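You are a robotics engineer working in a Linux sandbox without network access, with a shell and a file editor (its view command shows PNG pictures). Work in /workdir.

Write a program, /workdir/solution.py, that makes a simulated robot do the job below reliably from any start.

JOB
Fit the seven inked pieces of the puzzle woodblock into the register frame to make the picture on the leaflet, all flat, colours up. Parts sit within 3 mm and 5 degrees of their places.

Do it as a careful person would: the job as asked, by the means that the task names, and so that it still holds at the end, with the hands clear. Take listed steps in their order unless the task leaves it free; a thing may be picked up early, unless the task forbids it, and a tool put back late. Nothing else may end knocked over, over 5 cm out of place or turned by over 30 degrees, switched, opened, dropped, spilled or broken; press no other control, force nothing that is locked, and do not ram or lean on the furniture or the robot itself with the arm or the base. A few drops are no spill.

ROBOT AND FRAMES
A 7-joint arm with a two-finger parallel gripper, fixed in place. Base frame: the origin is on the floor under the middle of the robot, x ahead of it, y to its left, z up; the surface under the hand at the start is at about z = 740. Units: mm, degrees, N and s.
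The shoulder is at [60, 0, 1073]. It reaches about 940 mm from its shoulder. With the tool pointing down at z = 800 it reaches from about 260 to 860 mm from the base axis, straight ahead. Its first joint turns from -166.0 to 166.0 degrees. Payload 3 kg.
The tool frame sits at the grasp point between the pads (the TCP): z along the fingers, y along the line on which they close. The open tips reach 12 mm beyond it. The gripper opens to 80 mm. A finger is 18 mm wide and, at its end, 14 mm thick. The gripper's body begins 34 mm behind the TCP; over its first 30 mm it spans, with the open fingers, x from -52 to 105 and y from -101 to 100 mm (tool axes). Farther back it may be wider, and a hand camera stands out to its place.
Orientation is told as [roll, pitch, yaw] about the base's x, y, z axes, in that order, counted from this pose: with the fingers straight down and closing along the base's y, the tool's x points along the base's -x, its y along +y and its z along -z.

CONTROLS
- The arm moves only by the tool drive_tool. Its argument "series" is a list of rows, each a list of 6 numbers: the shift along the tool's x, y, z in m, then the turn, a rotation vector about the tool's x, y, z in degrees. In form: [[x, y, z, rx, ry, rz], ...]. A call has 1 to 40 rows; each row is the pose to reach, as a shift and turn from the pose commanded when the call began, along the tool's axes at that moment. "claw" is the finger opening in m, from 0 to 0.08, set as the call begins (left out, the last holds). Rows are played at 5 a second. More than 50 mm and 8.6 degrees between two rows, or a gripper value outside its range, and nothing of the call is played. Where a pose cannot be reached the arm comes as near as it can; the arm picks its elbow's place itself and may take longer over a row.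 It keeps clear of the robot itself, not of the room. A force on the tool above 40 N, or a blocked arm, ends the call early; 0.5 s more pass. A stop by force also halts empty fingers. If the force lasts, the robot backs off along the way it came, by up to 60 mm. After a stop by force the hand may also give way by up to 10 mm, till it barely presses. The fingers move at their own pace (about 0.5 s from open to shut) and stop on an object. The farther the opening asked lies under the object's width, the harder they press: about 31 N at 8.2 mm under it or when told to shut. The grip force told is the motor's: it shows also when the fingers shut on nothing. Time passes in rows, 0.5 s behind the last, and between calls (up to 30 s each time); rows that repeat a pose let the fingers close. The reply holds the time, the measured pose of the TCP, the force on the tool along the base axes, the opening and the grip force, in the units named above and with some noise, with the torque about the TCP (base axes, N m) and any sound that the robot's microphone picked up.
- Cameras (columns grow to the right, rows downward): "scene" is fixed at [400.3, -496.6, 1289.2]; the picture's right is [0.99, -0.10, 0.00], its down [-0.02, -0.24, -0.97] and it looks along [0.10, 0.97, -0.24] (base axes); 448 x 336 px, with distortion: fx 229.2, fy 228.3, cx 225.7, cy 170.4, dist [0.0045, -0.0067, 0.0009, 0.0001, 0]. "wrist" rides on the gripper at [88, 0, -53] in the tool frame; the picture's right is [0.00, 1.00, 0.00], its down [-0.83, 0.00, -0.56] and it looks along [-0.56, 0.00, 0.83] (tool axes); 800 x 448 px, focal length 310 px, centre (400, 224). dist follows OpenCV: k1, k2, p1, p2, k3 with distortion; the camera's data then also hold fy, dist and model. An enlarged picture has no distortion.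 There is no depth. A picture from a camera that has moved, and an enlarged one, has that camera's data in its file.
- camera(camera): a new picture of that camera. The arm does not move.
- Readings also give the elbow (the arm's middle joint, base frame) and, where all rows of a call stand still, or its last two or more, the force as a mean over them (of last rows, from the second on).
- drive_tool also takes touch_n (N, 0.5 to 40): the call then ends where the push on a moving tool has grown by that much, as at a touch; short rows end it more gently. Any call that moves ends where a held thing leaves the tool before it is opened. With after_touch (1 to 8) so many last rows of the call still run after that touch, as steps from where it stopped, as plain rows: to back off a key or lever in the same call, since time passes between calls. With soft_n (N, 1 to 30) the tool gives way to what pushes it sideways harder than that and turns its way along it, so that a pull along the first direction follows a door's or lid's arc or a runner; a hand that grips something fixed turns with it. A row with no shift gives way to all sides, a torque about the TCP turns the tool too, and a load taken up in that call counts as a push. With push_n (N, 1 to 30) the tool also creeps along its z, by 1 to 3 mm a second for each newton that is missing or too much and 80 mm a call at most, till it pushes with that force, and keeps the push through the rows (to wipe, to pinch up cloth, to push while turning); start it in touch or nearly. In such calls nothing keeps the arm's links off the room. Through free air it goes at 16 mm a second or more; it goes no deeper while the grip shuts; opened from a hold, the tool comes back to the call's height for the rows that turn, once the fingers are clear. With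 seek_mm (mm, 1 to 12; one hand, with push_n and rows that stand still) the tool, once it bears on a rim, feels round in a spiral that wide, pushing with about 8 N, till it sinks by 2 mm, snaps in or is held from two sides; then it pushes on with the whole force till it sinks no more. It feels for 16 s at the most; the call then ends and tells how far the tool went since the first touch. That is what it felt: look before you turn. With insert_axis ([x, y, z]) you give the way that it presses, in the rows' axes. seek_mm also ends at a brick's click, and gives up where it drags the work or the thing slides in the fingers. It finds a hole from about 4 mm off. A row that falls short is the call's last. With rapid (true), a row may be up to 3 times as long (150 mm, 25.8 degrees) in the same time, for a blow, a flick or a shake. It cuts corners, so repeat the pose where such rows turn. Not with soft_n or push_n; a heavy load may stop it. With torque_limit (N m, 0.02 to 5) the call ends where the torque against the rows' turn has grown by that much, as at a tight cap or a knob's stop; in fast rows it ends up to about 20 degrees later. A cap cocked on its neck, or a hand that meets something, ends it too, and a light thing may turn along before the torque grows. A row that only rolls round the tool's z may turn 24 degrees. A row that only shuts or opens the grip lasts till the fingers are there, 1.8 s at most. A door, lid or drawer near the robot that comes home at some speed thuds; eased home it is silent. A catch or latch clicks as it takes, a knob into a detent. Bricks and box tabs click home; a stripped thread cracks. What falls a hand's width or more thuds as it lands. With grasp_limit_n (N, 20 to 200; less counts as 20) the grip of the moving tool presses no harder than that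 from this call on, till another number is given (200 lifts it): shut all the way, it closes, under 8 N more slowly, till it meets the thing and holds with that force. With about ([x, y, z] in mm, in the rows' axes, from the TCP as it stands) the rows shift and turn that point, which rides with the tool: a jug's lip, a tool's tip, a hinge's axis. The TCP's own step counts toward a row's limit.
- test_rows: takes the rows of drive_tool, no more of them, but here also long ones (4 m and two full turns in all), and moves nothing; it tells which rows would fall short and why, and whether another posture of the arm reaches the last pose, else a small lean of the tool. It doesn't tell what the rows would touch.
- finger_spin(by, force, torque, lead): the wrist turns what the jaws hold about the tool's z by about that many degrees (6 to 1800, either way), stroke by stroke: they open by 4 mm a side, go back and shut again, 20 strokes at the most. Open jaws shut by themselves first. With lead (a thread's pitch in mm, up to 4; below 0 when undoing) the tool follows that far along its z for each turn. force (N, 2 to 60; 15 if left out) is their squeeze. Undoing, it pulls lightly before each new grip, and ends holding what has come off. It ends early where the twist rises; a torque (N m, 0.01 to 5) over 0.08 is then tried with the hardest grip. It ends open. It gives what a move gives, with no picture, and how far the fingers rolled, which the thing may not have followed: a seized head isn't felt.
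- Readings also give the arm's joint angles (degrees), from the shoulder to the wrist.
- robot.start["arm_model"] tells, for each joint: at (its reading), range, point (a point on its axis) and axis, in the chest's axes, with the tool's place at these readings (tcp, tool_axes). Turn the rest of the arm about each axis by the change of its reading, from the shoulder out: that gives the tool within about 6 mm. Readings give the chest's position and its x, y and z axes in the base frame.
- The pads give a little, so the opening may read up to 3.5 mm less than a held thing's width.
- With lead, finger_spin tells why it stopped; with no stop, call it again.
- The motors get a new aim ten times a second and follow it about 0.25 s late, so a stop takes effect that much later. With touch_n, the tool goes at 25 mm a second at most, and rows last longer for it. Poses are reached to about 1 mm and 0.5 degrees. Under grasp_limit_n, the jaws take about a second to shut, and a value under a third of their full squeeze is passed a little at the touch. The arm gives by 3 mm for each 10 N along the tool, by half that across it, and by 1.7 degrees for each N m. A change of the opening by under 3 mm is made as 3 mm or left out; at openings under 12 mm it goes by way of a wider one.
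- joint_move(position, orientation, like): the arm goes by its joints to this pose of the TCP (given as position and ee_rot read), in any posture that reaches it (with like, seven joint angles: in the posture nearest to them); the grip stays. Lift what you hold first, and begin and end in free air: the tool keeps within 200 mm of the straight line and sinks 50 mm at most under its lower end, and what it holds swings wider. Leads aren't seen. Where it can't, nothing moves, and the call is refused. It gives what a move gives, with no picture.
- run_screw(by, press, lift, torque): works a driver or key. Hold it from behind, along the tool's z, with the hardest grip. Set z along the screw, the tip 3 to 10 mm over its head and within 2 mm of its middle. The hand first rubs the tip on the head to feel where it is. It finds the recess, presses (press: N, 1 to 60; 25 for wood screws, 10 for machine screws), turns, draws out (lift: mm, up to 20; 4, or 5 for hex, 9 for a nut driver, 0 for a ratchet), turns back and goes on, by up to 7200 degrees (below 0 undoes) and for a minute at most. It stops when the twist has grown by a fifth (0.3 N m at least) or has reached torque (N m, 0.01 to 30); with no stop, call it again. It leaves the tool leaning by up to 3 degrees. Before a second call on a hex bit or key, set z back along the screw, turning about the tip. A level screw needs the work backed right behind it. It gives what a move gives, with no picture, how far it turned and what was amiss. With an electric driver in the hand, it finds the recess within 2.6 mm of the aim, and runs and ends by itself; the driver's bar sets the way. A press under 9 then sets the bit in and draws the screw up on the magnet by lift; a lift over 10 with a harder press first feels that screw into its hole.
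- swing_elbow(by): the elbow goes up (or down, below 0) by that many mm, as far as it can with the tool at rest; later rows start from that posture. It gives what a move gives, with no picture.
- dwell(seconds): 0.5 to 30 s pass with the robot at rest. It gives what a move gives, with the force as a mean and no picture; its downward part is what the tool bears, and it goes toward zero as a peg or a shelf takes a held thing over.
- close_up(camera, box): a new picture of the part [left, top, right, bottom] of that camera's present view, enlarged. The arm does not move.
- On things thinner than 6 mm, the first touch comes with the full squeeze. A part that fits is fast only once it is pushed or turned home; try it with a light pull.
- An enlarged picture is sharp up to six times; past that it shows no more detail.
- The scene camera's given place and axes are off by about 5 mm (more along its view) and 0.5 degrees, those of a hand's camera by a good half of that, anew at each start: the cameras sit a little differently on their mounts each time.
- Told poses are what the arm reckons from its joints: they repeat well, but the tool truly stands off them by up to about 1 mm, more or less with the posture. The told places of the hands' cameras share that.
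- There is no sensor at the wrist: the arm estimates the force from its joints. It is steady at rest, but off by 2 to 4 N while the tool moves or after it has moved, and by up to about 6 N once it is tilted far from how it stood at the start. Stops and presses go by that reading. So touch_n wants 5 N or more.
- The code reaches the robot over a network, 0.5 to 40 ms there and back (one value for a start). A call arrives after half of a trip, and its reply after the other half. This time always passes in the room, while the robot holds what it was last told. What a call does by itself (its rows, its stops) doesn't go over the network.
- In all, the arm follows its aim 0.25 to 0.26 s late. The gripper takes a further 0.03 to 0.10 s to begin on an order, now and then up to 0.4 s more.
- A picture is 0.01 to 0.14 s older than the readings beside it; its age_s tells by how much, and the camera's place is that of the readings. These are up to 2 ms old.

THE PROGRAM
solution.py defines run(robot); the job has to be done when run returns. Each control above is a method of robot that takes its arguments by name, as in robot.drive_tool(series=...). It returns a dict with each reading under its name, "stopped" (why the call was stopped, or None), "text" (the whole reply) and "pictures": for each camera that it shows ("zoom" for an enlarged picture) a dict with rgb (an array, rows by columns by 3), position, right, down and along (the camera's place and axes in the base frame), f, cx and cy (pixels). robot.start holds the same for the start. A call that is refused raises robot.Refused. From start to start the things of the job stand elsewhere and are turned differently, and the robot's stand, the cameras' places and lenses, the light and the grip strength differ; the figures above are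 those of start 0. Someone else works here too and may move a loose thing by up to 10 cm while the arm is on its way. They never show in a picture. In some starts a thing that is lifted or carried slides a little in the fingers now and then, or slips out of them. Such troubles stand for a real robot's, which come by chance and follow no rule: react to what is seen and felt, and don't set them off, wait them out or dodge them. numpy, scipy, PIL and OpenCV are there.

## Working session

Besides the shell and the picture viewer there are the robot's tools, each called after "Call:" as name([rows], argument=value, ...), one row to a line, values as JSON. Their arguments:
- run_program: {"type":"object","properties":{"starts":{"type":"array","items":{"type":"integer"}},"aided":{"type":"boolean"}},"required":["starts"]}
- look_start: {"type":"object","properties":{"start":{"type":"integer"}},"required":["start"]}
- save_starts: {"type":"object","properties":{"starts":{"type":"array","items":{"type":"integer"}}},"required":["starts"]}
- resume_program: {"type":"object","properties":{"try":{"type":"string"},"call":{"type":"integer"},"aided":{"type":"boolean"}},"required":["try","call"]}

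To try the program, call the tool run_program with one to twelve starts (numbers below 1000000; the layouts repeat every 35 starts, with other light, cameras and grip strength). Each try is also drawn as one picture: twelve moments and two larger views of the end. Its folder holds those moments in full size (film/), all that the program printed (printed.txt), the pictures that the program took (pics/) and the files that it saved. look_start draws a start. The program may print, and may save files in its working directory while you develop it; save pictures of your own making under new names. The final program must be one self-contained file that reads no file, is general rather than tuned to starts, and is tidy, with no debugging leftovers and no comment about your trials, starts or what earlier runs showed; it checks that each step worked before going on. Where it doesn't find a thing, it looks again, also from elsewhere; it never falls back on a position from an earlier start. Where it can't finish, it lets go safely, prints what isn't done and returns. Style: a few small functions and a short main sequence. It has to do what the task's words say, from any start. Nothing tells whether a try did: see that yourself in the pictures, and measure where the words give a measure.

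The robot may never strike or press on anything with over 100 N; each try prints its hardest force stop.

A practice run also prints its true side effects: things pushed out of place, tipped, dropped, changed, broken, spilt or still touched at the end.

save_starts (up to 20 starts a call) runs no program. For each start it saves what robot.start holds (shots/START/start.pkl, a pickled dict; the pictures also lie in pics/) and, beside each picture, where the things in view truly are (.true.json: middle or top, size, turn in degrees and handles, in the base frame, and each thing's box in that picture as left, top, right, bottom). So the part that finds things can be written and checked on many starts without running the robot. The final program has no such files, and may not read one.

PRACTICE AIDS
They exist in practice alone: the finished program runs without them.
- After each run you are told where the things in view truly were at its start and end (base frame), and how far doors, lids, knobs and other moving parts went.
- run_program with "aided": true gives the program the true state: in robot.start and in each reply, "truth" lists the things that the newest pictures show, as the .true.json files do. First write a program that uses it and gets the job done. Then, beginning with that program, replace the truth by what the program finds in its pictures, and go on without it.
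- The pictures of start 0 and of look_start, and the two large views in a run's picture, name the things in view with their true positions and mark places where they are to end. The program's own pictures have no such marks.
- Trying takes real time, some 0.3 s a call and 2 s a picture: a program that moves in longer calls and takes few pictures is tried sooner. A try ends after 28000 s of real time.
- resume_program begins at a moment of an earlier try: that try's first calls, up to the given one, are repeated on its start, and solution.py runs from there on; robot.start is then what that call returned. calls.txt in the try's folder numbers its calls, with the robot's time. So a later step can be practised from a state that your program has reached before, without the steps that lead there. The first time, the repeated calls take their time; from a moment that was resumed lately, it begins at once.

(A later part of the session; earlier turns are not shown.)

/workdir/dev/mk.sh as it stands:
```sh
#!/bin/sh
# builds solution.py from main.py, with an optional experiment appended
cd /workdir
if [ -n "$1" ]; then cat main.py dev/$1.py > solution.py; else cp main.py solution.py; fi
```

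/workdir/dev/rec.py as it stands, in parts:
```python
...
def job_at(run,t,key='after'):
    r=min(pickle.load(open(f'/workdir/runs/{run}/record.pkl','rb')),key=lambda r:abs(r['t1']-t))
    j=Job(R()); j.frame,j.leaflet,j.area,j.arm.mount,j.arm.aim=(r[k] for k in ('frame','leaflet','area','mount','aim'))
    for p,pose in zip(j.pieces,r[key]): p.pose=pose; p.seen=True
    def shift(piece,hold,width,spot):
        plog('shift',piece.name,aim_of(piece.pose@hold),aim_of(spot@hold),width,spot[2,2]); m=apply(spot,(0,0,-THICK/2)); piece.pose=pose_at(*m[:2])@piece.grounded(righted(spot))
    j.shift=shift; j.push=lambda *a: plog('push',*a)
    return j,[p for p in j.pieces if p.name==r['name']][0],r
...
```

```bash
cd /workdir && sed -n 1000,1450p main.py
```

```text
    # ---- places in the frame

    def place_of(self, piece, x=0.0, y=0.0, up=0.0):
        return self.frame @ pose_at(piece.home[0] + x, piece.home[1] + y, SEATED - RAIL + up)

    def offset(self, piece):
        return numbers_of(np.linalg.inv(self.place_of(piece)) @ piece.pose)

    def stray(self, piece):
        """How far a piece is off its place, at its worst corner and seen from above."""
        return np.linalg.norm((piece.rim() - apply(self.place_of(piece), piece.outline))[:, :2], axis=1).max()

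    def in_pocket(self, piece):
        return piece.pose is not None and self.stray(piece) < 25 and piece.pose[2, 2] > 0.8 and piece.pose[2, 3] < SEATED + 12

    def flat(self, piece):
        return piece.seen and self.in_pocket(piece) and abs(piece.rim()[:, 2] - SEATED).max() < 1.5

    def placed(self, piece):
        return self.flat(piece) and self.stray(piece) < 3.5

    def seated(self, piece):
        return self.flat(piece) and np.hypot(*self.offset(piece)[:2]) < 2.5 and abs(self.offset(piece)[3]) < 3.8

    def gap(self, piece, points, height):
        """How near points come to the other pieces, and to the parts of the frame above a height."""
        gaps = [distance(points, other.footprint()).min(-1) for other in self.others(piece) if other.top() > height - 1]
        local = apply(np.linalg.inv(self.frame), points)
        if height < RAIL + 1:
            outer = rectangle(*RAILS if height > FLOOR - 3 else PLATE)
            gaps.append(np.maximum(distance(local, outer), -distance(local, rectangle(*POCKET))).min(-1))
        return np.min([np.full(points.shape[:-2], 99.0), *gaps], 0)

    # ---- picking up

    def has_room(self, piece, hand, opening):
        """Whether the hand has room at a pose, with its fingers round a piece."""
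        fingers, body = apply(hand, finger_points(opening, (-TIP, 3, 18))), apply(hand, HAND_BOTTOM)
        if sunk(hand) > 0.5 or not self.safe(aim_of(hand)):
            return False
        parts = [(part[part[:, 2] < self.skyline(but=piece) + margin], margin) for part, margin in ((fingers, 2.5), (body, 8))]
        return all(self.gap(piece, part, part[:, 2].min() - margin + 2.5) > margin for part, margin in parts if len(part))

    def can_take(self, piece, pose, hold, width):
        """Whether the hand can come in to a hold on a piece at a pose."""
        return all(self.has_room(piece, pose @ hold @ pose_at(z=back), opening_for(width)) for back in (0, 18))

    def grip_options(self, piece, pose):
        """The ways to take a piece at a pose and set it in its place, as (hold, width); the best first."""
        options = []
        for (rank, (x, y, direction, width)), flip in product(enumerate(piece.grips), (-90, 90)) if pose[2, 2] > 0.8 else ():
            hold = pose_at(x, y, TIP - piece.bite, direction + flip)
            take, give = aim_of(pose @ hold), aim_of(self.place_of(piece) @ hold)
            if self.safe(give) and self.can_take(piece, pose, hold, width):
                strain = sum(max(abs(twist(aim)) - 135, 0) / 12 for aim in (take, give))
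                options.append((2 * rank + strain + 10 * piece.failures(hold), hold, width))
        return [option[1:] for option in sorted(options, key=first_item)]

    def still_there(self, piece):
        """A last look from over a piece; an unclear picture counts against it only once, and not on the frame."""
        if abs(piece.pose[2, 2]) < 0.8:
            return True
        pose, share = fit([self.arm.look(apply(piece.pose, piece.corners))], piece, piece.pose, LEVEL)
        if share < 0.7:
            log("  moved?", share)
            return bool(piece.failed_holds) or piece.lowest(piece.pose) > TABLE + 4
        if np.linalg.norm(pose[:3, 3] - piece.pose[:3, 3]) > 4:
            log("  moved? far")
            return False
        piece.pose = pose
        return True

    def take(self, piece, hold, width):
        """Close the fingers on a piece, after a last look at it; True if they have it."""
        arm = self.arm
        if self.travel(aim_of(piece.pose @ hold @ pose_at(z=45))):
            arm.grip(opening_for(width))
            if not self.still_there(piece):
                piece.failed_holds.append((hold, 0.35))
                return False
            goal = piece.pose @ hold
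            near = goal @ pose_at(z=TIP + 7 + apply(np.linalg.inv(hold), piece.corners)[:, 2].max())
            held = (arm.settle(aim_of(near), 0.8) and arm.move(aim_of(goal), step=4, touch_n=7)
                    and -9 < arm.grip(0) - width < 5)
            log("  take", piece.name, held, arm.reply["grip_width"], width, arm.reply["finger_force"], arm.error())
            if held:
                return True
            self.let_go(opening_for(width))
        piece.failed_holds.append((hold, 1))
        return False

    def let_go(self, opening):
        self.arm.grip(opening)
        self.arm.move(aim_of(pose_at(*self.arm.aim) @ pose_at(z=35)), step=15)

    def holding(self):
        return self.arm.reply["grip_width"] > 12 and self.arm.reply["finger_force"] > 8

    def set_down(self, piece, hold, pose):
        """Carry a held piece to a pose, or else back, and let go; if it has slipped out, note where."""
        arm = self.arm
        for pose in (pose, piece.pose):
            if not self.holding() or self.travel(raised(aim_of(pose @ hold), 12), piece, hold):
                break
            piece.failed_holds.append((hold, 0.5))
        if self.holding():
            arm.move(np.r_[arm.aim[:2], (pose @ hold)[2, 3], arm.aim[3:]], step=3, touch_n=7)
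        piece.pose = arm.pose() @ np.linalg.inv(hold)
        if not self.holding():
            log("  LOST", piece.name, arm.pose()[:3, 3], arm.reply["time_s"])
            piece.pose = pose_at(*piece.pose[:2, 3]) @ piece.grounded(piece.pose)
        self.let_go(arm.reply["grip_width"] + 14)

    # ---- pieces that can't be taken as they lie

    def is_free(self, piece, points, room):
        """Whether points lie over the part of the table that the job takes up, with room round them."""
        return (distance(points, self.area).max() < 25 and self.gap(piece, points, TABLE) > room
                and distance(apply(np.linalg.inv(self.frame), points), rectangle(*PLATE)).min() > room
                and distance(apply(np.linalg.inv(self.leaflet), points), LEAFLET).min() > room + 5)

    def free_spots(self, piece, resting, room):
        """Poses on free parts of the table for a piece that rests in a given way, the nearest first."""
        here, angles = apply(piece.pose, (0, 0, -THICK / 2))[:2], sorted(range(-160, 181, 20), key=abs)
        for length, angle in [(0, 0), *product((40, 65, 95, 130, 170, 220, 270, 330), angles)]:
            middle = here + length * heading(bearing(here) + 180 + angle)
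            for yaw in (0, 45, -45, 90, -90) if 330 < np.linalg.norm(middle - SHOULDER[:2]) < 760 else ():
                spot = pose_at(*middle, yaw=yaw) @ resting
                if self.is_free(piece, apply(spot, piece.sides[::3]), room):
                    yield spot

    def at_ease(self, piece, pose, hold, width):
        """Whether a hold on a piece at a pose leaves the arm room and travel to turn it."""
        aim = aim_of(pose @ hold)
        return 315 < span(aim) < 670 and abs(twist(aim)) < 140 and self.can_take(piece, pose, hold, width)

    def turn_plans(self, piece, resting):
        """Quarter turns toward ink up that have a free spot to end at, as (hold, width, spot)."""
        turns = ((hold, width, after) for hold, width, after in piece.turns(resting) if piece.failures(hold) < 1
                 and (abs(after[2, 2]) > 0.8 or piece.turns(piece.grounded(righted(after)))))
        for hold, width, after in islice(turns, 8):
            spots = chain(self.free_spots(piece, after, 45), self.free_spots(piece, after, 15))
            for spot in islice((spot for spot in spots if self.at_ease(piece, spot, hold, width)), 4):
                yield hold, width, spot

    def topple_plan(self, piece, pose):
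        """Where the open hand starts and ends a rising push of one pad that lays a piece on its back, or None."""
        points, away = apply(pose, piece.sides), -pose[:3, 2] * [1, 1, 0]
        if abs(pose[2, 2]) > 0.3 or not self.is_free(piece, points + away * (points[:, 2:] - TABLE), 8):
            return None
        height = points[abs((points - pose[:3, 3]) @ np.cross(away, (0, 0, 1))) < 7, 2].max() - 7 - TABLE
        for yaw in np.degrees(np.arctan2(away[1], away[0])) + np.array([-90, 90]):
            start, end = (pose_at(*(pose[:3, 3] + away * by)[:2], TABLE + up + TIP, yaw)
                          for by, up in ((35, height), (72, np.hypot(height, THICK) + 4)))
            if self.has_room(piece, start, 80) and self.has_room(piece, end, 80):
                return aim_of(start), aim_of(end)
        return None

    def fetch_plans(self, piece, resting, turns):
        """Holds, leaning if need be, and spots where the next step is possible, as (hold, width, spot)."""
        def helps(spot):
            return abs(apply(spot - piece.pose, piece.corners)).max() > 5 and (
                any(self.at_ease(piece, spot, *turn[:2]) for turn in turns) if turns
                else self.grip_options(piece, spot) or self.topple_plan(piece, spot))

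        spots = list(islice(filter(helps, self.free_spots(piece, resting, 10)), 60))
        spots.sort(key=lambda spot: not self.can_slide(piece, spot))
        manners = ((0, 0), (0, 6), (12, 3), (-12, 3), (0, 9))
        for _, hold, width in chain(*(piece.holds(piece.pose, 0.72, roll, back) for roll, back in manners)):
            if piece.failures(hold) < 1 and self.can_take(piece, piece.pose, hold, width):
                for spot in islice((spot for spot in spots if self.can_take(piece, spot, hold, width)), 4):
                    yield hold, width, spot

    def rake_plan(self, piece):
        """Where the shut fingers start and end a pull toward the robot, from behind a piece or beside it, or None."""
        outward, top = bearing(piece.pose[:3, 3]), piece.top()
        points, normals = along_edges(hull(piece.footprint()), 8)
        order = [index for index in np.argsort(-normals @ heading(outward)) if normals[index] @ heading(outward) > -0.3]
        for index, lean, flip, off in product(order, LEANS, (0, 180), (19, 24, 30)):
            hand = pose_at(*points[index] + off * normals[index], top - 8, outward + flip, lean) @ pose_at(z=TIP)
            fingers = apply(hand, finger_points(0, range(-12, 30, 6)))
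            pulled = pose_at(*-25 * (normals[index] + heading(outward))) @ hand
            if (self.has_room(piece, hand, 0) and self.safe(aim_of(pulled)) and span(aim_of(pulled)) > 350
                    and distance(fingers[fingers[:, 2] < top + 1], piece.footprint()).min() > 2):
                return aim_of(hand), aim_of(pulled)
        return None

    def can_slide(self, piece, spot):
        """Whether a piece has a straight and free way over the table to a pose."""
        if not np.allclose(piece.pose[:3, :3], spot[:3, :3], atol=0.02) or abs(piece.pose[2, 3] - spot[2, 3]) > 1.5:
            return False
        edge, shift = apply(piece.pose, piece.edge[::3]), spot[:3, 3] - piece.pose[:3, 3]
        path = edge + np.linspace(0, 1, 2 + int(np.linalg.norm(shift) / 6))[:, None, None] * shift
        return self.gap(piece, path, TABLE).min() > min(self.gap(piece, edge, TABLE) - 0.7, 6)

    def push(self, start, end, force, opening=0):
        """Come down to an aim, push toward another, and withdraw."""
        arm = self.arm
        if self.travel(raised(start, 25)):
            arm.grip(opening)
            if arm.move(start, step=4, touch_n=6):
                arm.move(end, step=np.clip(np.linalg.norm(end - start) / 12, 1.2, 3), touch_n=force)
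                log("  pushed", numbers_of(arm.pose()) - end)
                arm.move(start, step=4)
            arm.move(raised(arm.aim, 25))

    def rearrange(self, piece):
        """Turn a piece over, or bring it to a better spot; False if there is no way to."""
        resting = piece.grounded(righted(piece.pose))
        turns = list(self.turn_plans(piece, resting))
        push = not turns and self.topple_plan(piece, piece.pose)
        if push:
            log("  topple", piece.name, *push)
            self.push(*push, 8, opening=80)
            return True
        plans = chain((turn for turn in turns if self.at_ease(piece, piece.pose, *turn[:2])),
                      self.fetch_plans(piece, resting, turns))
        for hold, width, spot in islice(plans, 40):
            hover, take, give, leave = (aim_of(pose @ hold @ pose_at(z=back)) for pose, back in
                                        ((piece.pose, 45), (piece.pose, 0), (spot, 0), (spot, 35)))
            way = self.route(self.arm.aim, hover, (), self.skyline())
            if way and self.arm.can_pass(*way, take, raised(give, 40), give, leave):
                self.shift(piece, hold, width, spot)
                return True
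        return False

    def rake(self, piece):
        """Pull at a piece that no hold can get at; False if there is no way to."""
        pull = self.rake_plan(piece)
        if pull:
            log("  rake", piece.name, *pull)
            self.push(*pull, 10)
        return bool(pull)

    def shift(self, piece, hold, width, spot):
        """Take a piece and slide it to a spot, or carry it there."""
        log("  fetch", piece.name, "up", float(piece.pose[2, 2]), "->", float(spot[2, 2]), aim_of(piece.pose @ hold), "->", aim_of(spot @ hold), width)
        if self.take(piece, hold, width):
            way = np.linspace(self.arm.aim, aim_of(spot @ hold), 10)[1:]
            if self.can_slide(piece, spot) and all(self.has_room(piece, pose_at(*aim), width) for aim in way):
                self.arm.move(raised(self.arm.aim, 1.5), raised(way[-1], 1.5), step=12)
                piece.pose = self.arm.pose() @ np.linalg.inv(hold)
                self.let_go(width + 14)
            else:
                self.set_down(piece, hold, spot)

    # ---- setting in

    def measure_hold(self, piece, hold):
        """The hand's pose in the axes of the piece that it holds, as the camera sees it, or None."""
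        if not self.holding():
            return None
        guess = self.arm.pose() @ np.linalg.inv(hold)
        view = self.arm.look(apply(guess, piece.outline))
        pose, share = fit([view], piece, guess, HELD, (6, 3, 1.5, 0.7, 0.3), hold)
        return np.linalg.inv(pose) @ view.hand if share > 0.65 else None

    def measure_neighbours(self, piece, hold):
        """Look past a held piece at those in the pocket."""
        view = self.arm.look()
        held = view.hand @ np.linalg.inv(hold)
        view.hide(np.vstack([apply(held @ pose_at(z=z), piece.outline * 1.04) for z in (0, -THICK)]))
        for other in self.pieces:
            if other is not piece and self.flat(other):
                pose, share = fit([view], other, other.pose, SET, (1.5, 0.7, 0.3))
                if share > 0.75:
                    other.pose = pose

    def best_shift(self, piece, within, wanted, height):
        """The least shift off its place that gives a piece the wanted room at a height, and the room it has."""
        best = np.zeros(2)
        for half, cell in ((within, within / 6), (within / 6, 0.1)):
            shifts = grid(best, half, cell).reshape(-1, 2)
            gaps = self.gap(piece, apply(self.place_of(piece), piece.edge[::2] + shifts[:, None]), height)
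            index = np.argmax(np.minimum(gaps, wanted) - 0.1 * np.linalg.norm(shifts, axis=1))
            best = shifts[index]
        log("  shift", height, best, gaps[index])
        return best, gaps[index]

    def drop_height(self, piece, hold, width):
        """How far over the pocket's floor a piece is when the fingers are just clear of all else."""
        fingers = apply(self.place_of(piece) @ hold, np.vstack([finger_points(width), finger_points(width + 7)]))
        under = SEATED if self.gap(piece, fingers, SEATED - 3) < 1 else RAIL
        return max(under + 0.6 - fingers[:, 2].min(), 0.0)

    def lower(self, goal, force=9):
        """Go down gently; False if something is in the way."""
        arrived = self.arm.move(goal, step=1.2, touch_n=force)
        log("   lower", numbers_of(self.arm.pose()) - goal, self.arm.reply["ft_force"])
        return arrived

    def line_up(self, piece, hold, width):
        """Bring a held piece just over the pocket, clear of its neighbours; its hold and its shift then, or None."""
        hold = self.measure_hold(piece, hold)
        for _ in range(3):
            if hold is None or tilt(hold) > 12 or self.drop_height(piece, hold, width) > 11:
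                break
            log("  hold", numbers_of(hold))
            self.measure_neighbours(piece, hold)
            entry, room = self.best_shift(piece, 7, 2 + piece.setbacks / 2, SEATED - 3)
            if room < -1.5 or not self.arm.settle(aim_of(self.place_of(piece, *entry, THICK + 3) @ hold), 0.3):
                break
            before, hold = hold, self.measure_hold(piece, hold)
            if hold is not None:
                slid = abs(apply(before @ np.linalg.inv(hold), piece.corners) - piece.corners)[:, :2].max()
                log("   slid", float(slid))
                if slid < 1:
                    return before, entry
        return None

    def insert(self, piece, hold, width):
        """Lift a held piece, set it into its place and let go; False if it is still held or was lost.

        It enters beside its place and moves over before it meets the rails.
        There it keeps off the walls, which don't give way as its neighbours do.
        """
        def aim(shift, up):
            return aim_of(self.place_of(piece, *shift, up) @ hold)

        arm = self.arm
        lined_up = (arm.move(raised(arm.aim, 28), step=10) and self.travel(aim((0, 0), THICK + 7), piece, hold)
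                    and self.line_up(piece, hold, width))
        if not lined_up:
            return False
        hold, entry = lined_up
        walls = (piece.outline + piece.home) / POCKET
        rest = (0.7 + 0.2 * piece.setbacks) * ((walls.min(0) < -0.99) * 1 - (walls.max(0) > 0.99))
        if piece.name == "sun":
            rest = self.best_shift(piece, 2, 0.4, RAIL - 3)[0]
        if self.lower(aim(entry, THICK - 6)) and self.lower(aim(rest, THICK - 8), 6):
            arm.aim[:2] += 0.7 * np.clip(arm.error()[:2], -0.8, 0.8)
            down = self.lower(aim(rest, self.drop_height(piece, hold, width)))
            if down or self.holding() and arm.pose()[2, 3] < aim(rest, 3)[2]:
                piece.pose = self.place_of(piece)
                self.let_go(width + 6)
                return True
        arm.move(raised(arm.aim, max(aim(rest, THICK - 8)[2] - arm.aim[2], 0)), aim(entry, THICK + 7), step=3)
        return False

    def push_home(self, piece):
        """Push a piece in the pocket toward its place with the shut fingers; False if no push would help."""
        place, pushes = self.place_of(piece), []
        lying = apply(np.linalg.inv(place) @ piece.pose, piece.edge)[:, :2]
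        for direction, flip in product(range(0, 360, 6), (0, 180)):
            def extent(edge, half):
                return (edge @ heading(direction))[abs(edge @ heading(direction + 90)) < half].max(initial=0)

            start, end = (place @ pose_at(*heading(direction) * (reach + 9), TIP - 8, direction + flip)
                          for reach in (extent(lying, 17) + 3, extent(piece.edge, 14) - 0.3))
            gain = extent(lying, 14) - extent(piece.edge, 14)
            slant = extent(piece.edge, 14) - extent(piece.edge, 4)
            fingers = np.vstack([apply(hand, finger_points(0)) for hand in (start, end)])
            if gain > 0.7 and slant < 2.5 and self.safe(aim_of(start)) and self.gap(piece, fingers, SEATED - 8) > 1:
                strain = abs(twist(aim_of(start))) / 1000
                pushes.append((gain - 0.5 * slant - strain, direction, aim_of(start), aim_of(end)))
        if not pushes:
            return False
        gain, direction, start, end = max(pushes, key=first_item)
        log("  push", piece.name, direction, gain)
        self.push(start, end, 8)
        return True

    def ease_in(self, piece):
        """Help down a piece that hangs in its place: a push from the side and a press on its high end."""
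        if not self.in_pocket(piece):
            return False
        self.push_home(piece)
        inner = apply(piece.pose, piece.front.inner * 0.7)
        x, y, z = inner[inner[:, 2].argmax()]
        start = aim_of(pose_at(x, y, z + TIP + 5, bearing((x, y))))
        log("  press", piece.name, start)
        self.push(start, np.r_[x, y, SEATED + TIP - 6, start[3:]], 15)
        return True

    def tidy(self):
        """Push home what has strayed in the pocket, so that there is room for the rest."""
        for piece in self.pieces:
            for _ in range(3):
                if not (self.flat(piece) and self.stray(piece) > 1.4 and self.push_home(piece) and self.inspect(piece)):
                    break
                log("  after push", piece.name, self.offset(piece))

    def put_back(self, piece, hold, width):
        """Lay a piece that didn't go in on the table, going high over whatever it may have upset."""
        spots = self.free_spots(piece, piece.grounded(righted(piece.pose)), 5)
        spot = next((spot for spot in spots if self.can_take(piece, spot, hold, width)), piece.pose)
        if self.holding() and self.arm.move(raised(self.arm.aim, 40), step=8):
            self.travel(raised(aim_of(spot @ hold), 75), piece, hold)
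        self.set_down(piece, hold, spot)

    def fit_in(self, piece):
        """Work on one piece until it is seen in its place; False if it can't be got there for now."""
        for _ in range(12):
            if not self.locate(piece):
                return False
            log("LOCATED", piece.name, numbers_of(piece.pose), "offset", self.offset(piece), "t", self.arm.reply["time_s"])
            if self.flat(piece):
                self.tidy()
            if self.placed(piece):
                return True
            options = self.grip_options(piece, piece.pose)
            if not options:
                if not (self.rearrange(piece) or self.ease_in(piece) or self.rake(piece)):
                    return False
            elif self.take(piece, *options[0]) and not self.insert(piece, *options[0]):
                blocked = self.holding()
                self.put_back(piece, *options[0])
                self.inspect_pocket()
                if blocked:
                    self.locate(piece)
                    self.tidy()
                    return False
        return False

    def assemble(self):
        """Fit the pieces in, in the leaflet's order.

        One that has come to lie on others goes first; one that has failed twice waits for the rest.
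        """
        for _ in range(25):
            left = [piece for piece in self.pieces if not self.placed(piece) and piece.setbacks < 4]
            if not left:
                return
            piece = min(left, key=lambda piece: (piece.setbacks // 2, not (piece.seen and piece.top() > SEATED + 5)))
            if not self.fit_in(piece):
                log("SETBACK", piece.name)
                piece.setbacks += 1

    def withdraw(self):
        """Put down what may still be held, and take the hand up and out of the way."""
        if self.holding():
            self.arm.move(np.r_[self.arm.aim[:2], TABLE + TIP, self.arm.aim[3:]], step=5, touch_n=7)
            self.let_go(self.arm.reply["grip_width"] + 8)
        self.sweep_to(station(bearing(self.arm.aim)))


def run(robot):
    job = Job(robot)
    try:
        job.prepare()
        job.assemble()
    except (Trouble, robot.Refused) as trouble:
        print("Stopped:", trouble)
    job.withdraw()
    for piece in job.pieces:
        if piece.pose is not None:
            log("END", piece.name, job.seated(piece), job.offset(piece))
    undone = [piece.name for piece in job.pieces if not job.seated(piece)]
    print("Not in place: " + ", ".join(undone) if undone else "All seven pieces are in place.")
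```

```bash
cd /workdir && sed -i 's/lambda \*a:/lambda *a, **k:/' dev/rec.py dev/t4.py && cat dev/rec.py dev/exp_drop.py dev/brief.sh dev/ev.sh dev/show.sh dev/ed.py; cat dev/t4.py; ls runs | tail -15
```

```text
import sys; sys.path.insert(0,'/workdir/dev')
from t4 import *
def plog(*a): print(*[np.round(t, 1).tolist() if isinstance(t, (np.ndarray, float)) else t for t in a])
def job_at(run,t,key='after'):
    r=min(pickle.load(open(f'/workdir/runs/{run}/record.pkl','rb')),key=lambda r:abs(r['t1']-t))
    j=Job(R()); j.frame,j.leaflet,j.area,j.arm.mount,j.arm.aim=(r[k] for k in ('frame','leaflet','area','mount','aim'))
    for p,pose in zip(j.pieces,r[key]): p.pose=pose; p.seen=True
    def shift(piece,hold,width,spot):
        plog('shift',piece.name,aim_of(piece.pose@hold),aim_of(spot@hold),width,spot[2,2]); m=apply(spot,(0,0,-THICK/2)); piece.pose=pose_at(*m[:2])@piece.grounded(righted(spot))
    j.shift=shift; j.push=lambda *a, **k: plog('push',*a)
    return j,[p for p in j.pieces if p.name==r['name']][0],r
def draw(j,centre,half=200,k=1.6):
    im=np.full((int(2*half*k),)*2+(3,),255,np.uint8); F=np.linalg.inv(j.frame); c=apply(F,centre)[:2]
    def poly(P,col): cv2.polylines(im,[np.int32(((apply(F,P)[:,:2]-c)*[1,-1]+half)*k)],True,col,1,cv2.LINE_AA)
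    for h in (POCKET,RAILS,PLATE): poly(apply(j.frame,rectangle(*h)),(150,100,0))
    poly(apply(j.leaflet,LEAFLET),(0,0,0)); poly(j.area,(0,200,0))
    for p in j.pieces: poly(p.rim(),(255,0,0) if p.pose[2,2]>0 else (0,0,255))
    poly(np.array([SHOULDER[:2],centre[:2]]),(200,200,200))
    return im


import pickle, time
_insert, _locate = Job.insert, Job.locate


def insert(self, piece, hold, width):
    if piece.name in self.dropped:
        return _insert(self, piece, hold, width)
    self.dropped.add(piece.name)
    arm, R = self.arm, self.random
    spread = R.choice([6, 20, 45])
    lean = R.choice([0, 0, 0, 35, 45])
    goal = aim_of(self.place_of(piece, *R.normal(0, spread, 2), THICK + 7 + lean / 2) @ hold @ pose_at(yaw=R.normal(0, spread), pitch=lean))
    arm.move(raised(arm.aim, 28), step=10)
    low = piece.lowest(pose_at(*goal) @ np.linalg.inv(hold))
    goal = raised(goal, max(0, SEATED + 7 - low))
    if not self.safe(goal):
        return _insert(self, piece, hold, width)
    self.travel(goal, piece, hold)
    log("DROP", piece.name, int(spread), int(lean))
    step = np.r_[heading(R.uniform(0, 360)) * 8, 0, 0, 0, 0]
    if self.holding():
        arm.play([arm.aim + step * k for k in (1, 2, 3)], claw=min(0.08, (width + 20) / 1000))
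        arm.play([arm.aim])
    return False


def locate(self, piece):
    t0 = self.arm.reply["time_s"]
    before = [p.pose for p in self.pieces]
    found = _locate(self, piece)
    self.record.append(dict(name=piece.name, t0=t0, t1=self.arm.reply["time_s"], found=found, before=before, after=[p.pose for p in self.pieces],
                            frame=self.frame, leaflet=self.leaflet, area=self.area, mount=self.arm.mount, aim=self.arm.aim))
    pickle.dump(self.record, open("record.pkl", "wb"))
    return found


_rearrange = Job.rearrange


def rearrange(self, piece):
    if np.hypot(*piece.pose[:2, 3] - SHOULDER[:2]) > 800 and not hasattr(piece, "raked"):
        piece.raked = True
        return False
    return _rearrange(self, piece)


Job.insert, Job.locate, Job.rearrange = insert, locate, rearrange


def run(robot):
    job = Job(robot)
    job.dropped, job.record = set(), []
    job.prepare()
    job.random = np.random.default_rng(int(abs(job.frame[0, 3]) * 1000))
    fit_in = job.fit_in

    def guarded(piece):
        if max(p.setbacks for p in job.pieces) >= 2:
            raise Trouble(piece.name)
        return fit_in(piece)

    job.fit_in = guarded
    try:
        job.assemble()
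    except Trouble as trouble:
        print("STUCK", trouble)
    print([piece.name for piece in job.pieces if not job.seated(piece)])
#!/bin/sh
/workdir/dev/show.sh $1 ${2:-140} | grep -av "   test\|^calibrate\|^frame\|^letter\|^leaflet\|  hold\|  pushed\|^END" | sed 's/\(take [a-z]* [A-Za-z]* [0-9.]* [0-9.]*\).*/\1/; s/\([0-9][0-9]\)\.[0-9]/\1/g'
#!/bin/sh
# events of all runs with this number
for d in /workdir/runs/$1_start*; do echo "== $(basename $d) pushes $(grep -ac '^  push ' $d/log.txt) $(grep -a 'END sun' $d/log.txt | cut -d, -f4)"
grep -a "fetch\|LOST\|NOT ARR\|no way\|unsettled\|moved?\|False\|turn\|press\|topple" $d/log.txt | sed 's/stopped in row/row/g; s/; the commanded pose.*//; s/the force on the tool changed by as much as was asked/TOUCH/g; s/chest axes.*//; s/the held thing left the tool/SLIP/; s/NOT ARRIVED/NA/' | cut -c1-${2:-130}; done
#!/bin/sh
# condensed log of a run
grep -av "^   fit\|^   search\|settled\|tilted\|ELBOW\|elbow now\|  shift\|   lower" /workdir/runs/$1/log.txt | sed 's/stopped in row/row/g; s/; the commanded pose.*//; s/the force on the tool changed by as much as was asked/TOUCH/g; s/chest axes.*//; s/the held thing left the tool/SLIP/; s/NOT ARRIVED/NA/; s/the force on the tool passed its limit at/FORCE/; s/(the readings.*//; s/offset \[[^]]*\]//; s/\(\.[0-9]\)[0-9]*/\1/g; s/-\?0\.0\b/0/g; s/,//g' | cut -c1-${2:-130}
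s=open('/workdir/main.py').read()
def sub(old,new):
    global s
    assert s.count(old)==1, (s.count(old),old)
    s=s.replace(old,new)
def between(a,b,new):
    global s
    i=s.index(a); j=s.index(b,i); s=s[:i]+new+s[j:]
def save(): open('/workdir/main.py','w').write(s)
# offline: number of planner steps to bring flipped / standing pieces ink up, over logged layouts
import sys; sys.path.insert(0,'/workdir/dev')
from tools import *
import time
main.log=lambda *a, **k:None
class R:
    start=dict(position=[77,379,1041],ee_rot=[0,0,0])
    Refused=KeyError
    def test_rows(self,series): return {"text":""}
def job_of(s):
    for g in sorted(glob.glob(f'/workdir/runs/*_start{s}/log.txt'),reverse=True):
        L=open(g).read().split('\n'); first={}
        for l in L:
            if l.startswith(('LOCATED','EXP located')):
                first.setdefault(l.split()[2 if l[0]=='E' else 1],pose_at(*eval(re.findall(r'\[.*?\]',l)[0])))
        if len(first)==7: break
    else: return None
    a,b=[eval(x) for x in re.findall(r'\[.*?\]',[l for l in L if l.startswith('FRAME')][-1])]
    j=Job(R()); j.frame=pose_at(*a); j.leaflet=pose_at(*b)
    for p in j.pieces: p.pose=first[p.name]
    j.area=hull(np.vstack([apply(j.frame,rectangle(*PLATE)),*[p.rim() for p in j.pieces]]))
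    def shift(piece,hold,width,spot):
        steps.append('%d'%round(spot[2,2])); m=apply(spot,(0,0,-THICK/2)); piece.pose=pose_at(*m[:2])@piece.grounded(righted(spot))
    j.shift=shift
    j.push=lambda *a, **k: steps.append('topple')
    return j
steps=[]
if __name__=='__main__':
  for s in map(int,sys.argv[2:]):
    j=job_of(s)
    if j is None: continue
    out=[]; t=time.time()
    for p in j.pieces:
        steps.clear()
        if sys.argv[1]=='flip': p.pose=p.pose@BACK
        while not j.grip_options(p,p.pose):
            if len(steps)>5 or not j.rearrange(p): steps.append('FAIL'); break
        out.append(p.name[:4]+':'+','.join(steps))
        p.pose=j.place_of(p)
    print(s,*out,round(time.time()-t),flush=True)
026_start6
026_start8
027_start0
028_start0
028_start1
028_start10
028_start13
028_start16
028_start28
028_start29
028_start31
028_start4
028_start5
028_start6
028_start8
```

```bash
cd /workdir && cp main.py dev/main_v28b.py && dev/mk.sh exp_drop && python3 -c "import ast;ast.parse(open('solution.py').read())" && python3 -m pyflakes main.py 2>/dev/null | head
```

```text
(no output)
```

Call:
run_program(starts=[5,10,1,2,7,12,17,20])

```text
start 5: the program ran to its end; ended at 1566 s after 912 calls; force stops 0; side effects: none; picture: runs/029_start5/film.png
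truly, at the start (base frame, mm): sea piece middle [294.0, -413.0, 752.0], turned -27.0 degrees; hull piece middle [494.0, -477.0, 752.0], turned 111.0 degrees; sail piece middle [433.0, -780.0, 752.0], turned -153.0 degrees; headland piece middle [467.0, -369.0, 752.0], turned 41.0 degrees; sun piece middle [175.0, -640.0, 752.0], turned -55.0 degrees; sky piece middle [577.0, -562.0, 752.0], turned -158.0 degrees; cloud piece middle [605.0, -367.0, 752.0], turned -162.0 degrees
truly, at the end (base frame, mm): sea piece middle [343.0, -590.0, 761.0], turned -141.0 degrees; hull piece middle [398.0, -579.0, 761.0], turned -166.0 degrees; sail piece middle [433.0, -780.0, 752.0], turned -153.0 degrees; headland piece middle [361.0, -626.0, 761.0], turned -151.0 degrees; sun piece middle [175.0, -640.0, 752.0], turned -55.0 degrees; sky piece middle [577.0, -562.0, 752.0], turned -158.0 degrees; cloud piece middle [605.0, -367.0, 752.0], turned -162.0 degrees; leaflet middle [569.0, -870.0, 873.0], turned -141.0 degrees
STUCK sail
['headland', 'sail', 'sky', 'sun', 'cloud']

start 10: the program ran to its end; ended at 2739 s after 1666 calls; force stops 0; side effects: none; picture: runs/029_start10/film.png
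truly, at the start (base frame, mm): sea piece middle [522.0, 222.0, 752.0], turned 162.0 degrees; sail piece middle [817.0, 183.0, 752.0], turned 153.0 degrees; sun piece middle [648.0, 261.0, 752.0], turned -64.0 degrees; sky piece middle [477.0, 737.0, 752.0], turned 146.0 degrees
truly, at the end (base frame, mm): sea piece middle [465.0, 413.0, 761.0], turned -47.0 degrees; hull piece middle [459.0, 445.0, 761.0], turned -47.0 degrees; sail piece middle [493.0, 478.0, 761.0], turned -47.0 degrees; headland piece middle [521.0, 405.0, 761.0], turned -47.0 degrees; sun piece middle [539.0, 424.0, 761.0], turned -47.0 degrees; sky piece middle [537.0, 432.0, 761.0], turned -47.0 degrees; cloud piece middle [472.0, 492.0, 761.0], turned -47.0 degrees; leaflet middle [732.0, 557.0, 873.0], turned -50.0 degrees
[]

start 1: the program ran to its end; ended at 1236 s after 755 calls; force stops 0; side effects: none; picture: runs/029_start1/film.png
truly, at the start (base frame, mm): sea piece middle [600.0, 150.0, 752.0], turned -6.0 degrees; hull piece middle [391.0, 665.0, 752.0], turned -90.0 degrees; sail piece middle [813.0, 190.0, 752.0], turned -145.0 degrees; headland piece middle [286.0, 723.0, 752.0], turned -37.0 degrees; sun piece middle [805.0, 287.0, 752.0], turned -97.0 degrees; sky piece middle [502.0, 727.0, 752.0], turned 105.0 degrees; cloud piece middle [414.0, 438.0, 752.0], turned -83.0 degrees
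truly, at the end (base frame, mm): sea piece middle [580.0, 394.0, 761.0], turned -51.0 degrees; hull piece middle [577.0, 425.0, 761.0], turned -50.0 degrees; sail piece middle [613.0, 457.0, 761.0], turned -51.0 degrees; headland piece middle [636.0, 381.0, 761.0], turned -51.0 degrees; sun piece middle [654.0, 400.0, 761.0], turned -51.0 degrees; sky piece middle [653.0, 408.0, 761.0], turned -51.0 degrees; cloud piece middle [591.0, 472.0, 761.0], turned -51.0 degrees; leaflet middle [818.0, 604.0, 873.0], turned -43.0 degrees
[]

start 2: the program ran to its end; ended at 1115 s after 701 calls; force stops 0; side effects: none; picture: runs/029_start2/film.png
truly, at the start (base frame, mm): sea piece middle [720.0, -43.0, 752.0], turned -6.0 degrees; hull piece middle [422.0, 218.0, 752.0], turned -17.0 degrees; sail piece middle [387.0, 103.0, 752.0], turned -26.0 degrees; headland piece middle [478.0, 553.0, 752.0], turned -121.0 degrees; sun piece middle [828.0, -151.0, 752.0], turned 44.0 degrees; sky piece middle [611.0, 414.0, 752.0], turned 35.0 degrees; cloud piece middle [677.0, 644.0, 752.0], turned 85.0 degrees
truly, at the end (base frame, mm): sea piece middle [554.0, 213.0, 761.0], turned -85.0 degrees; hull piece middle [569.0, 241.0, 761.0], turned -85.0 degrees; sail piece middle [616.0, 246.0, 761.0], turned -85.0 degrees; headland piece middle [593.0, 171.0, 761.0], turned -85.0 degrees; sun piece middle [620.0, 176.0, 761.0], turned -85.0 degrees; sky piece middle [623.0, 183.0, 761.0], turned -85.0 degrees; cloud piece middle [607.0, 271.0, 761.0], turned -85.0 degrees; leaflet middle [912.0, 246.0, 873.0], turned -85.0 degrees
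[]

start 7: the program ran to its end; ended at 1254 s after 774 calls; force stops 0; side effects: none; picture: runs/029_start7/film.png
truly, at the start (base frame, mm): sea piece middle [427.0, -370.0, 752.0], turned -22.0 degrees; hull piece middle [419.0, -12.0, 752.0], turned -62.0 degrees; sail piece middle [779.0, -393.0, 752.0], turned -172.0 degrees; headland piece middle [759.0, 72.0, 752.0], turned -162.0 degrees; sun piece middle [750.0, -22.0, 752.0], turned -71.0 degrees; sky piece middle [490.0, 307.0, 752.0], turned 117.0 degrees; cloud piece middle [647.0, 200.0, 752.0], turned 32.0 degrees
truly, at the end (base frame, mm): sea piece middle [566.0, -72.0, 761.0], turned -91.0 degrees; hull piece middle [584.0, -46.0, 761.0], turned -91.0 degrees; sail piece middle [631.0, -46.0, 761.0], turned -91.0 degrees; headland piece middle [602.0, -117.0, 761.0], turned -91.0 degrees; sun piece middle [628.0, -115.0, 761.0], turned -91.0 degrees; sky piece middle [632.0, -109.0, 761.0], turned -91.0 degrees; cloud piece middle [625.0, -21.0, 761.0], turned -92.0 degrees; leaflet middle [925.0, -68.0, 873.0], turned -92.0 degrees
[]

start 12: the program ran to its end; ended at 1370 s after 695 calls; force stops 0; side effects: none; picture: runs/029_start12/film.png
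truly, at the start (base frame, mm): sea piece middle [452.0, -321.0, 752.0], turned -141.0 degrees; hull piece middle [783.0, -65.0, 752.0], turned -95.0 degrees; sail piece middle [637.0, -315.0, 752.0], turned -13.0 degrees; headland piece middle [788.0, 138.0, 752.0], turned -104.0 degrees; sun piece middle [759.0, -282.0, 752.0], turned -15.0 degrees; sky piece middle [483.0, 141.0, 752.0], turned -148.0 degrees; cloud piece middle [460.0, 302.0, 752.0], turned -26.0 degrees
truly, at the end (base frame, mm): sea piece middle [452.0, -321.0, 752.0], turned -141.0 degrees; hull piece middle [544.0, -329.0, 752.0], turned -38.0 degrees; sail piece middle [637.0, -315.0, 752.0], turned -13.0 degrees; headland piece middle [788.0, 138.0, 752.0], turned -104.0 degrees; sun piece middle [759.0, -282.0, 752.0], turned -15.0 degrees; sky piece middle [483.0, 141.0, 752.0], turned -148.0 degrees; cloud piece middle [460.0, 302.0, 752.0], turned -26.0 degrees; leaflet middle [939.0, -106.0, 873.0], turned -98.0 degrees; relief ink tin middle [899.0, -602.0, 775.0], turned -96.0 degrees
STUCK sea
['hull', 'sea', 'headland', 'sail', 'sky', 'sun', 'cloud']

start 17: the program ran to its end; ended at 1260 s after 787 calls; force stops 0; side effects: none; picture: runs/029_start17/film.png
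truly, at the start (base frame, mm): sea piece middle [506.0, -275.0, 752.0], turned 176.0 degrees; hull piece middle [696.0, 167.0, 752.0], turned -96.0 degrees; sail piece middle [440.0, -56.0, 752.0], turned -134.0 degrees; headland piece middle [696.0, 263.0, 752.0], turned -130.0 degrees; sun piece middle [686.0, -240.0, 752.0], turned -142.0 degrees; sky piece middle [535.0, 288.0, 752.0], turned -62.0 degrees; cloud piece middle [620.0, 424.0, 752.0], turned 68.0 degrees
truly, at the end (base frame, mm): sea piece middle [581.0, -6.0, 761.0], turned -91.0 degrees; hull piece middle [599.0, 20.0, 761.0], turned -92.0 degrees; sail piece middle [646.0, 20.0, 761.0], turned -91.0 degrees; headland piece middle [615.0, -52.0, 761.0], turned -91.0 degrees; sun piece middle [642.0, -50.0, 761.0], turned -91.0 degrees; sky piece middle [646.0, -43.0, 761.0], turned -91.0 degrees; cloud piece middle [640.0, 44.0, 761.0], turned -91.0 degrees; leaflet middle [926.0, -24.0, 873.0], turned -87.0 degrees
[]

start 20: the program ran to its end; ended at 1138 s after 707 calls; force stops 0; side effects: none; picture: runs/029_start20/film.png
truly, at the start (base frame, mm): sea piece middle [510.0, -42.0, 752.0], turned 96.0 degrees; hull piece middle [442.0, 148.0, 752.0], turned 26.0 degrees; sail piece middle [825.0, -15.0, 752.0], turned 157.0 degrees; headland piece middle [505.0, 391.0, 752.0], turned -50.0 degrees; sun piece middle [786.0, 100.0, 752.0], turned -172.0 degrees; sky piece middle [681.0, 536.0, 752.0], turned -170.0 degrees
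truly, at the end (base frame, mm): sea piece middle [582.0, 191.0, 761.0], turned -86.0 degrees; hull piece middle [597.0, 219.0, 761.0], turned -86.0 degrees; sail piece middle [645.0, 223.0, 761.0], turned -86.0 degrees; headland piece middle [620.0, 149.0, 761.0], turned -86.0 degrees; sun piece middle [647.0, 153.0, 761.0], turned -87.0 degrees; sky piece middle [650.0, 160.0, 761.0], turned -86.0 degrees; cloud piece middle [636.0, 246.0, 761.0], turned -87.0 degrees; leaflet middle [933.0, 275.0, 873.0], turned -88.0 degrees
[]
```

```bash
cd /workdir && dev/brief.sh 029_start12 150 | head -90
```

```text
FRAME [618 -97 761 -96 0 0] LEAFLET [847 -90 740 -97 0 0]
LOCATED hull [783 -65 763 -95 0 0]  t 57
  fetch hull up 1.0 -> 1.0 [785 -66 761 4.9 0 0] -> [745 -63 761 4.9 0 0] 67
  take hull True 67 67
LOCATED hull [744 -62 763 -96 0 0]  t 76
  take hull True 22 23
DROP hull 45 35
  LOST hull [627 -62 823] 95
   body hull 0.8 [583 -66 761]
LOCATED hull [583 -66 760 -96 0.9 -89]  t 144
  fetch hull up 0 -> 0 [572 -65 776 83 0 0] -> [478 -53 768 83 0 0] 23
  take hull False 0 23
   body hull 0.7 [645 -143 759]
LOCATED hull [645 -143 759 -93 0.1 -89]  t 196
  fetch hull up 0 -> 0 [633 -142 763 86 0 -0.1] -> [581 -261 754 131 0 0] 23
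  take hull True 23 23
LOCATED hull [590 -253 750 -48 0 -89]  t 258
  topple hull [563 -276 768 131 0 0] [536 -300 784 131 0 0]
   body hull 0.8 [580 -262 752]
LOCATED hull [580 -261 751 -47 0 -89]  t 309
  fetch hull up 0 -> 0 [571 -269 754 132 0 0] -> [559 -307 754 132 0 0] 23
  take hull True 23 23
LOCATED hull [567 -299 751 -46 0.4 -89]  t 369
  topple hull [542 -323 768 133 0 0] [515 -348 784 133 0 0]
   body hull 0.8 [557 -308 751]
LOCATED hull [557 -308 751 -45 0.1 -89]  t 421
  topple hull [532 -332 768 134 0 0] [505 -358 784 134 0 0]
   body hull 0.8 [548 -317 751]
LOCATED hull [548 -317 751 -45 0 -89]  t 480
  topple hull [523 -341 768 134 0 0] [497 -367 784 134 0 0]
   body hull 0.8 [539 -326 751]
LOCATED hull [539 -326 751 -44 0 -89]  t 538
  topple hull [514 -351 768 135 0 0] [488 -377 784 135 0 0]
   body hull 0.8 [528 -338 751]
LOCATED hull [528 -337 751 -43 0.2 -89]  t 597
  topple hull [503 -362 768 136 0 0] [478 -389 784 136 0 0]
   body hull 0.8 [519 -345 751]
LOCATED hull [519 -345 751 -43 0.1 -89]  t 655
  topple hull [495 -371 768 136 0 0] [469 -397 784 136 0 0]
SETBACK hull
   body hull 0.8 [510 -355 751]
LOCATED hull [510 -355 751 -42 0.2 -89]  t 714
  fetch hull up 0 -> 0 [502 -364 754 137 0 0] -> [532 -338 754 137 0 0] 23
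  take hull True 23 23
LOCATED hull [539 -329 751 -42 0 -89]  t 774
  topple hull [515 -355 768 137 0 0] [490 -382 784 137 0 0]
   body hull 0.8 [531 -339 751]
LOCATED hull [531 -339 751 -42 0 -89]  t 828
  topple hull [507 -365 768 137 0 0] [482 -392 784 137 0 0]
   body hull 0.8 [521 -349 750]
LOCATED hull [521 -349 750 -41 0.2 -89]  t 886
  topple hull [498 -375 768 138 0 0] [474 -403 784 138 0 0]
   body hull 0.8 [511 -360 751]
LOCATED hull [512 -360 750 -41 0 -89]  t 945
  fetch hull up 0 -> 0 [504 -368 754 138 0 0] -> [534 -343 754 138 0 0] 23
  take hull True 23 23
   body hull 0.8 [541 -335 751]
LOCATED hull [541 -335 751 -41 0.1 -89]  t 1004
  topple hull [518 -361 768 138 0 0] [494 -389 784 138 0 0]
   body hull 0.8 [532 -345 751]
LOCATED hull [532 -345 751 -40 0.1 -89]  t 1062
  topple hull [509 -372 768 139 0 0] [485 -400 784 139 0 0]
   body hull 0.8 [523 -355 751]
LOCATED hull [524 -355 751 -40 0.3 -89]  t 1120
  fetch hull up 0 -> 0 [516 -364 754 -40 0 0] -> [546 -337 754 -40 0 0] 23
  take hull True 23 23
LOCATED hull [554 -327 751 -39 0.5 -89]  t 1177
  topple hull [532 -354 768 140 0 0] [508 -382 784 140 0 0]
   body hull 0.8 [547 -334 751]
LOCATED hull [547 -334 751 -38 0.4 -89]  t 1230
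  topple hull [526 -361 768 141 0 0] [502 -390 784 141 0 0]
   body hull 0.8 [539 -345 751]
LOCATED hull [539 -344 750 -38 0 -89]  t 1289
  topple hull [517 -372 768 141 0 0] [494 -401 784 141 0 0]
   body hull 0.8 [531 -355 750]
LOCATED hull [531 -355 751 -37 0.2 -89]  t 1347
  fetch hull up 0 -> 0 [524 -364 754 142 0 0] -> [543 -328 754 142 0 0] 23
  take hull True 23 23
SETBACK hull
```

```bash
cd /workdir && dev/brief.sh 029_start5 150 | head -120
```

```text
FRAME [369 -622 761 -141 0 0] LEAFLET [513 -819 740 -141 0 0]
LOCATED hull [493 -477 763 111 0 0]  t 60
  take hull True 22 23
  NA [368 -572 807 -96 0 0] [92 69 -0.1 150 -0.2 -0.1] row 10: SLIP
DROP hull 20 0
  LOST hull [461 -503 807] 79
LOCATED hull [464 -500 765 115 0 26]  t 126
  fetch hull up 0.8 -> 1.0 [458 -503 766 -154 0 0] -> [444 -470 761 -109 26 0] 69
  take hull True 68 69
LOCATED hull [447 -464 763 160 0 0]  t 155
  take hull True 22 23
   slid 0
LOCATED hull [376 -587 772 -141 0 0]  t 203
LOCATED sea [296 -418 763 -26 0 0]  t 209
  take sea True 34 34
DROP sea 6 0
  LOST sea [310 -578 807] 226
   body sea 0.6 [335 -577 775]
LOCATED sea [335 -575 777 -126 4.4 72]  t 274
  fetch sea up 0.2 -> 0 [350 -586 799 -125 0 -17] -> [287 -465 789 -125 0 0] 23
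  take sea True 22 23
   body sea 0.7 [281 -460 757]
LOCATED sea [281 -460 756 -127 0 89]  t 338
  topple sea [309 -481 784 -127 0 0] [339 -503 796 -127 0 0]
LOCATED sea [312 -483 763 -127 0 0]  t 366
  take sea True 34 34
   slid 0.2
LOCATED sea [339 -590 772 -141 0 0]  t 407
  push hull 90 4.2
  after push hull [-0.9 -0.3 0.2 -0.4 0 0]
LOCATED headland [474 -368 763 40 0 0]  t 435
  take headland True 27 28
DROP headland 6 35
  LOST headland [347 -626 828] 457
LOCATED headland [359 -641 772 -164 0 0]  t 504
  rake headland [370 -675 776 -64 0 0] [346 -631 776 -64 0 0]
  NA [346 -631 776 -64 0 0] [13 -22 1.6 0.3 -0.6 0.3] row 11: TOUCH
LOCATED headland [355 -632 772 -165 0 0]  t 553
  rake headland [365 -666 776 -64 0 0] [342 -622 776 -64 0 0]
  NA [342 -622 776 -64 0 0] [17 -33 -0.3 -0.1 0.1 -0.1] row 7: TOUCH
LOCATED headland [355 -631 772 -165 0 0]  t 601
  rake headland [365 -666 776 -64 0 0] [342 -622 776 -64 0 0]
  NA [342 -622 776 -64 0 0] [17 -32 0.2 0.1 0.1 -0.1] row 7: TOUCH
LOCATED headland [355 -631 772 -164 0 0]  t 648
  rake headland [366 -665 776 -64 0 0] [342 -621 776 -64 0 0]
  NA [342 -621 776 -64 0 0] [18 -32 1.8 0.3 0.1 -0.3] row 8: TOUCH
LOCATED headland [355 -631 772 -164 0 0]  t 697
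  rake headland [366 -665 776 -64 0 0] [342 -621 776 -64 0 0]
  NA [342 -621 776 -64 0 0] [18 -32 2.5 0 -0.2 0.2] row 8: TOUCH
LOCATED headland [355 -630 772 -162 0 0]  t 745
  rake headland [367 -664 776 -64 0 0] [342 -621 776 -64 0 0]
  NA [342 -621 776 -64 0 0] [19 -32 0.6 0.2 -0.1 -0.1] row 7: TOUCH
LOCATED headland [355 -629 772 -160 0 0]  t 792
  rake headland [368 -663 776 -64 0 0] [342 -620 776 -64 0 0]
  NA [342 -620 776 -64 0 0] [19 -31 0.3 -0.2 0.5 0] row 7: TOUCH
LOCATED headland [354 -629 772 -160 0 0]  t 840
  rake headland [367 -663 776 -64 0 0] [342 -620 776 -64 0 0]
  NA [342 -620 776 -64 0 0] [20 -31 1.2 0 0.1 0.2] row 7: TOUCH
LOCATED headland [354 -629 772 -159 0 0]  t 887
  rake headland [368 -662 776 -64 0 0] [342 -620 776 -64 0 0]
  NA [342 -620 776 -64 0 0] [20 -31 1.3 0.3 -0.6 -0.1] row 8: TOUCH
LOCATED headland [354 -630 772 -160 0 0]  t 935
  rake headland [367 -663 776 -64 0 0] [342 -620 776 -64 0 0]
  NA [342 -620 776 -64 0 0] [19 -31 0.1 0.1 -0.1 0.1] row 7: TOUCH
LOCATED headland [354 -630 772 -160 0 0]  t 983
  rake headland [367 -664 776 -64 0 0] [342 -621 776 -64 0 0]
  NA [342 -621 776 -64 0 0] [21 -30 3.1 0.1 -0.4 0] row 8: TOUCH
SETBACK headland
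LOCATED headland [354 -627 772 -156 0 0]  t 1030
  rake headland [369 -660 776 -64 0 0] [343 -618 776 -64 0 0]
  NA [343 -618 776 -64 0 0] [20 -31 1.1 0.1 -0.5 0.2] row 7: TOUCH
LOCATED headland [354 -627 772 -155 0 0]  t 1077
  rake headland [370 -659 776 -64 0 0] [343 -618 776 -64 0 0]
  NA [343 -618 776 -64 0 0] [21 -31 1.5 0.3 -0.3 0.4] row 7: TOUCH
LOCATED headland [354 -627 772 -155 0 0]  t 1124
  rake headland [370 -659 776 -64 0 0] [343 -618 776 -64 0 0]
  NA [343 -618 776 -64 0 0] [21 -30 1.8 0.2 -0.6 0.2] row 7: TOUCH
LOCATED headland [354 -626 772 -154 0 0]  t 1172
  rake headland [370 -659 776 -64 0 0] [343 -617 776 -64 0 0]
  NA [343 -617 776 -64 0 0] [21 -30 2.1 0 -0.1 0.3] row 7: TOUCH
LOCATED headland [354 -627 772 -154 0 0]  t 1219
  rake headland [370 -659 776 -64 0 0] [343 -618 776 -64 0 0]
  NA [343 -618 776 -64 0 0] [21 -30 1.6 0.4 -0.6 0] row 7: TOUCH
LOCATED headland [354 -626 772 -153 0 0]  t 1266
  rake headland [371 -658 776 -64 0 0] [343 -617 776 -64 0 0]
  NA [343 -617 776 -64 0 0] [21 -31 -0.4 -0.1 0.8 -0.1] row 6: TOUCH
LOCATED headland [354 -626 772 -153 0 0]  t 1314
  rake headland [371 -658 776 -64 0 0] [343 -617 776 -64 0 0]
  NA [343 -617 776 -64 0 0] [22 -29 1.7 0.3 -0.7 0.3] row 7: TOUCH
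LOCATED headland [354 -626 772 -153 0 0]  t 1361
  rake headland [371 -658 776 -64 0 0] [343 -617 776 -64 0 0]
  NA [343 -617 776 -64 0 0] [22 -29 1.2 0.2 -0.5 0.3] row 8: TOUCH
LOCATED headland [354 -626 772 -154 0 0]  t 1408
  rake headland [371 -658 776 -64 0 0] [343 -617 776 -64 0 0]
  NA [343 -617 776 -64 0 0] [22 -28 3.6 0.1 -0.7 0.2] row 8: TOUCH
LOCATED headland [354 -625 772 -151 0 0]  t 1456
  rake headland [372 -656 776 -64 0 0] [344 -616 776 -64 0 0]
  NA [344 -616 776 -64 0 0] [21 -30 0.7 0.4 -0.4 -0.1] row 7: TOUCH
LOCATED headland [354 -625 772 -151 0 0]  t 1503
  rake headland [372 -656 776 -64 0 0] [344 -616 776 -64 0 0]
  NA [344 -616 776 -64 0 0] [22 -31 2.1 0.3 -0.3 0.1] row 7: TOUCH
LOCATED headland [354 -625 772 -150 0 0]  t 1550
  rake headland [372 -655 776 -64 0 0] [344 -615 776 -64 0 0]
  NA [344 -615 776 -64 0 0] [22 -30 1.9 -0.1 -0.3 0.1] row 7: TOUCH
SETBACK headland
```

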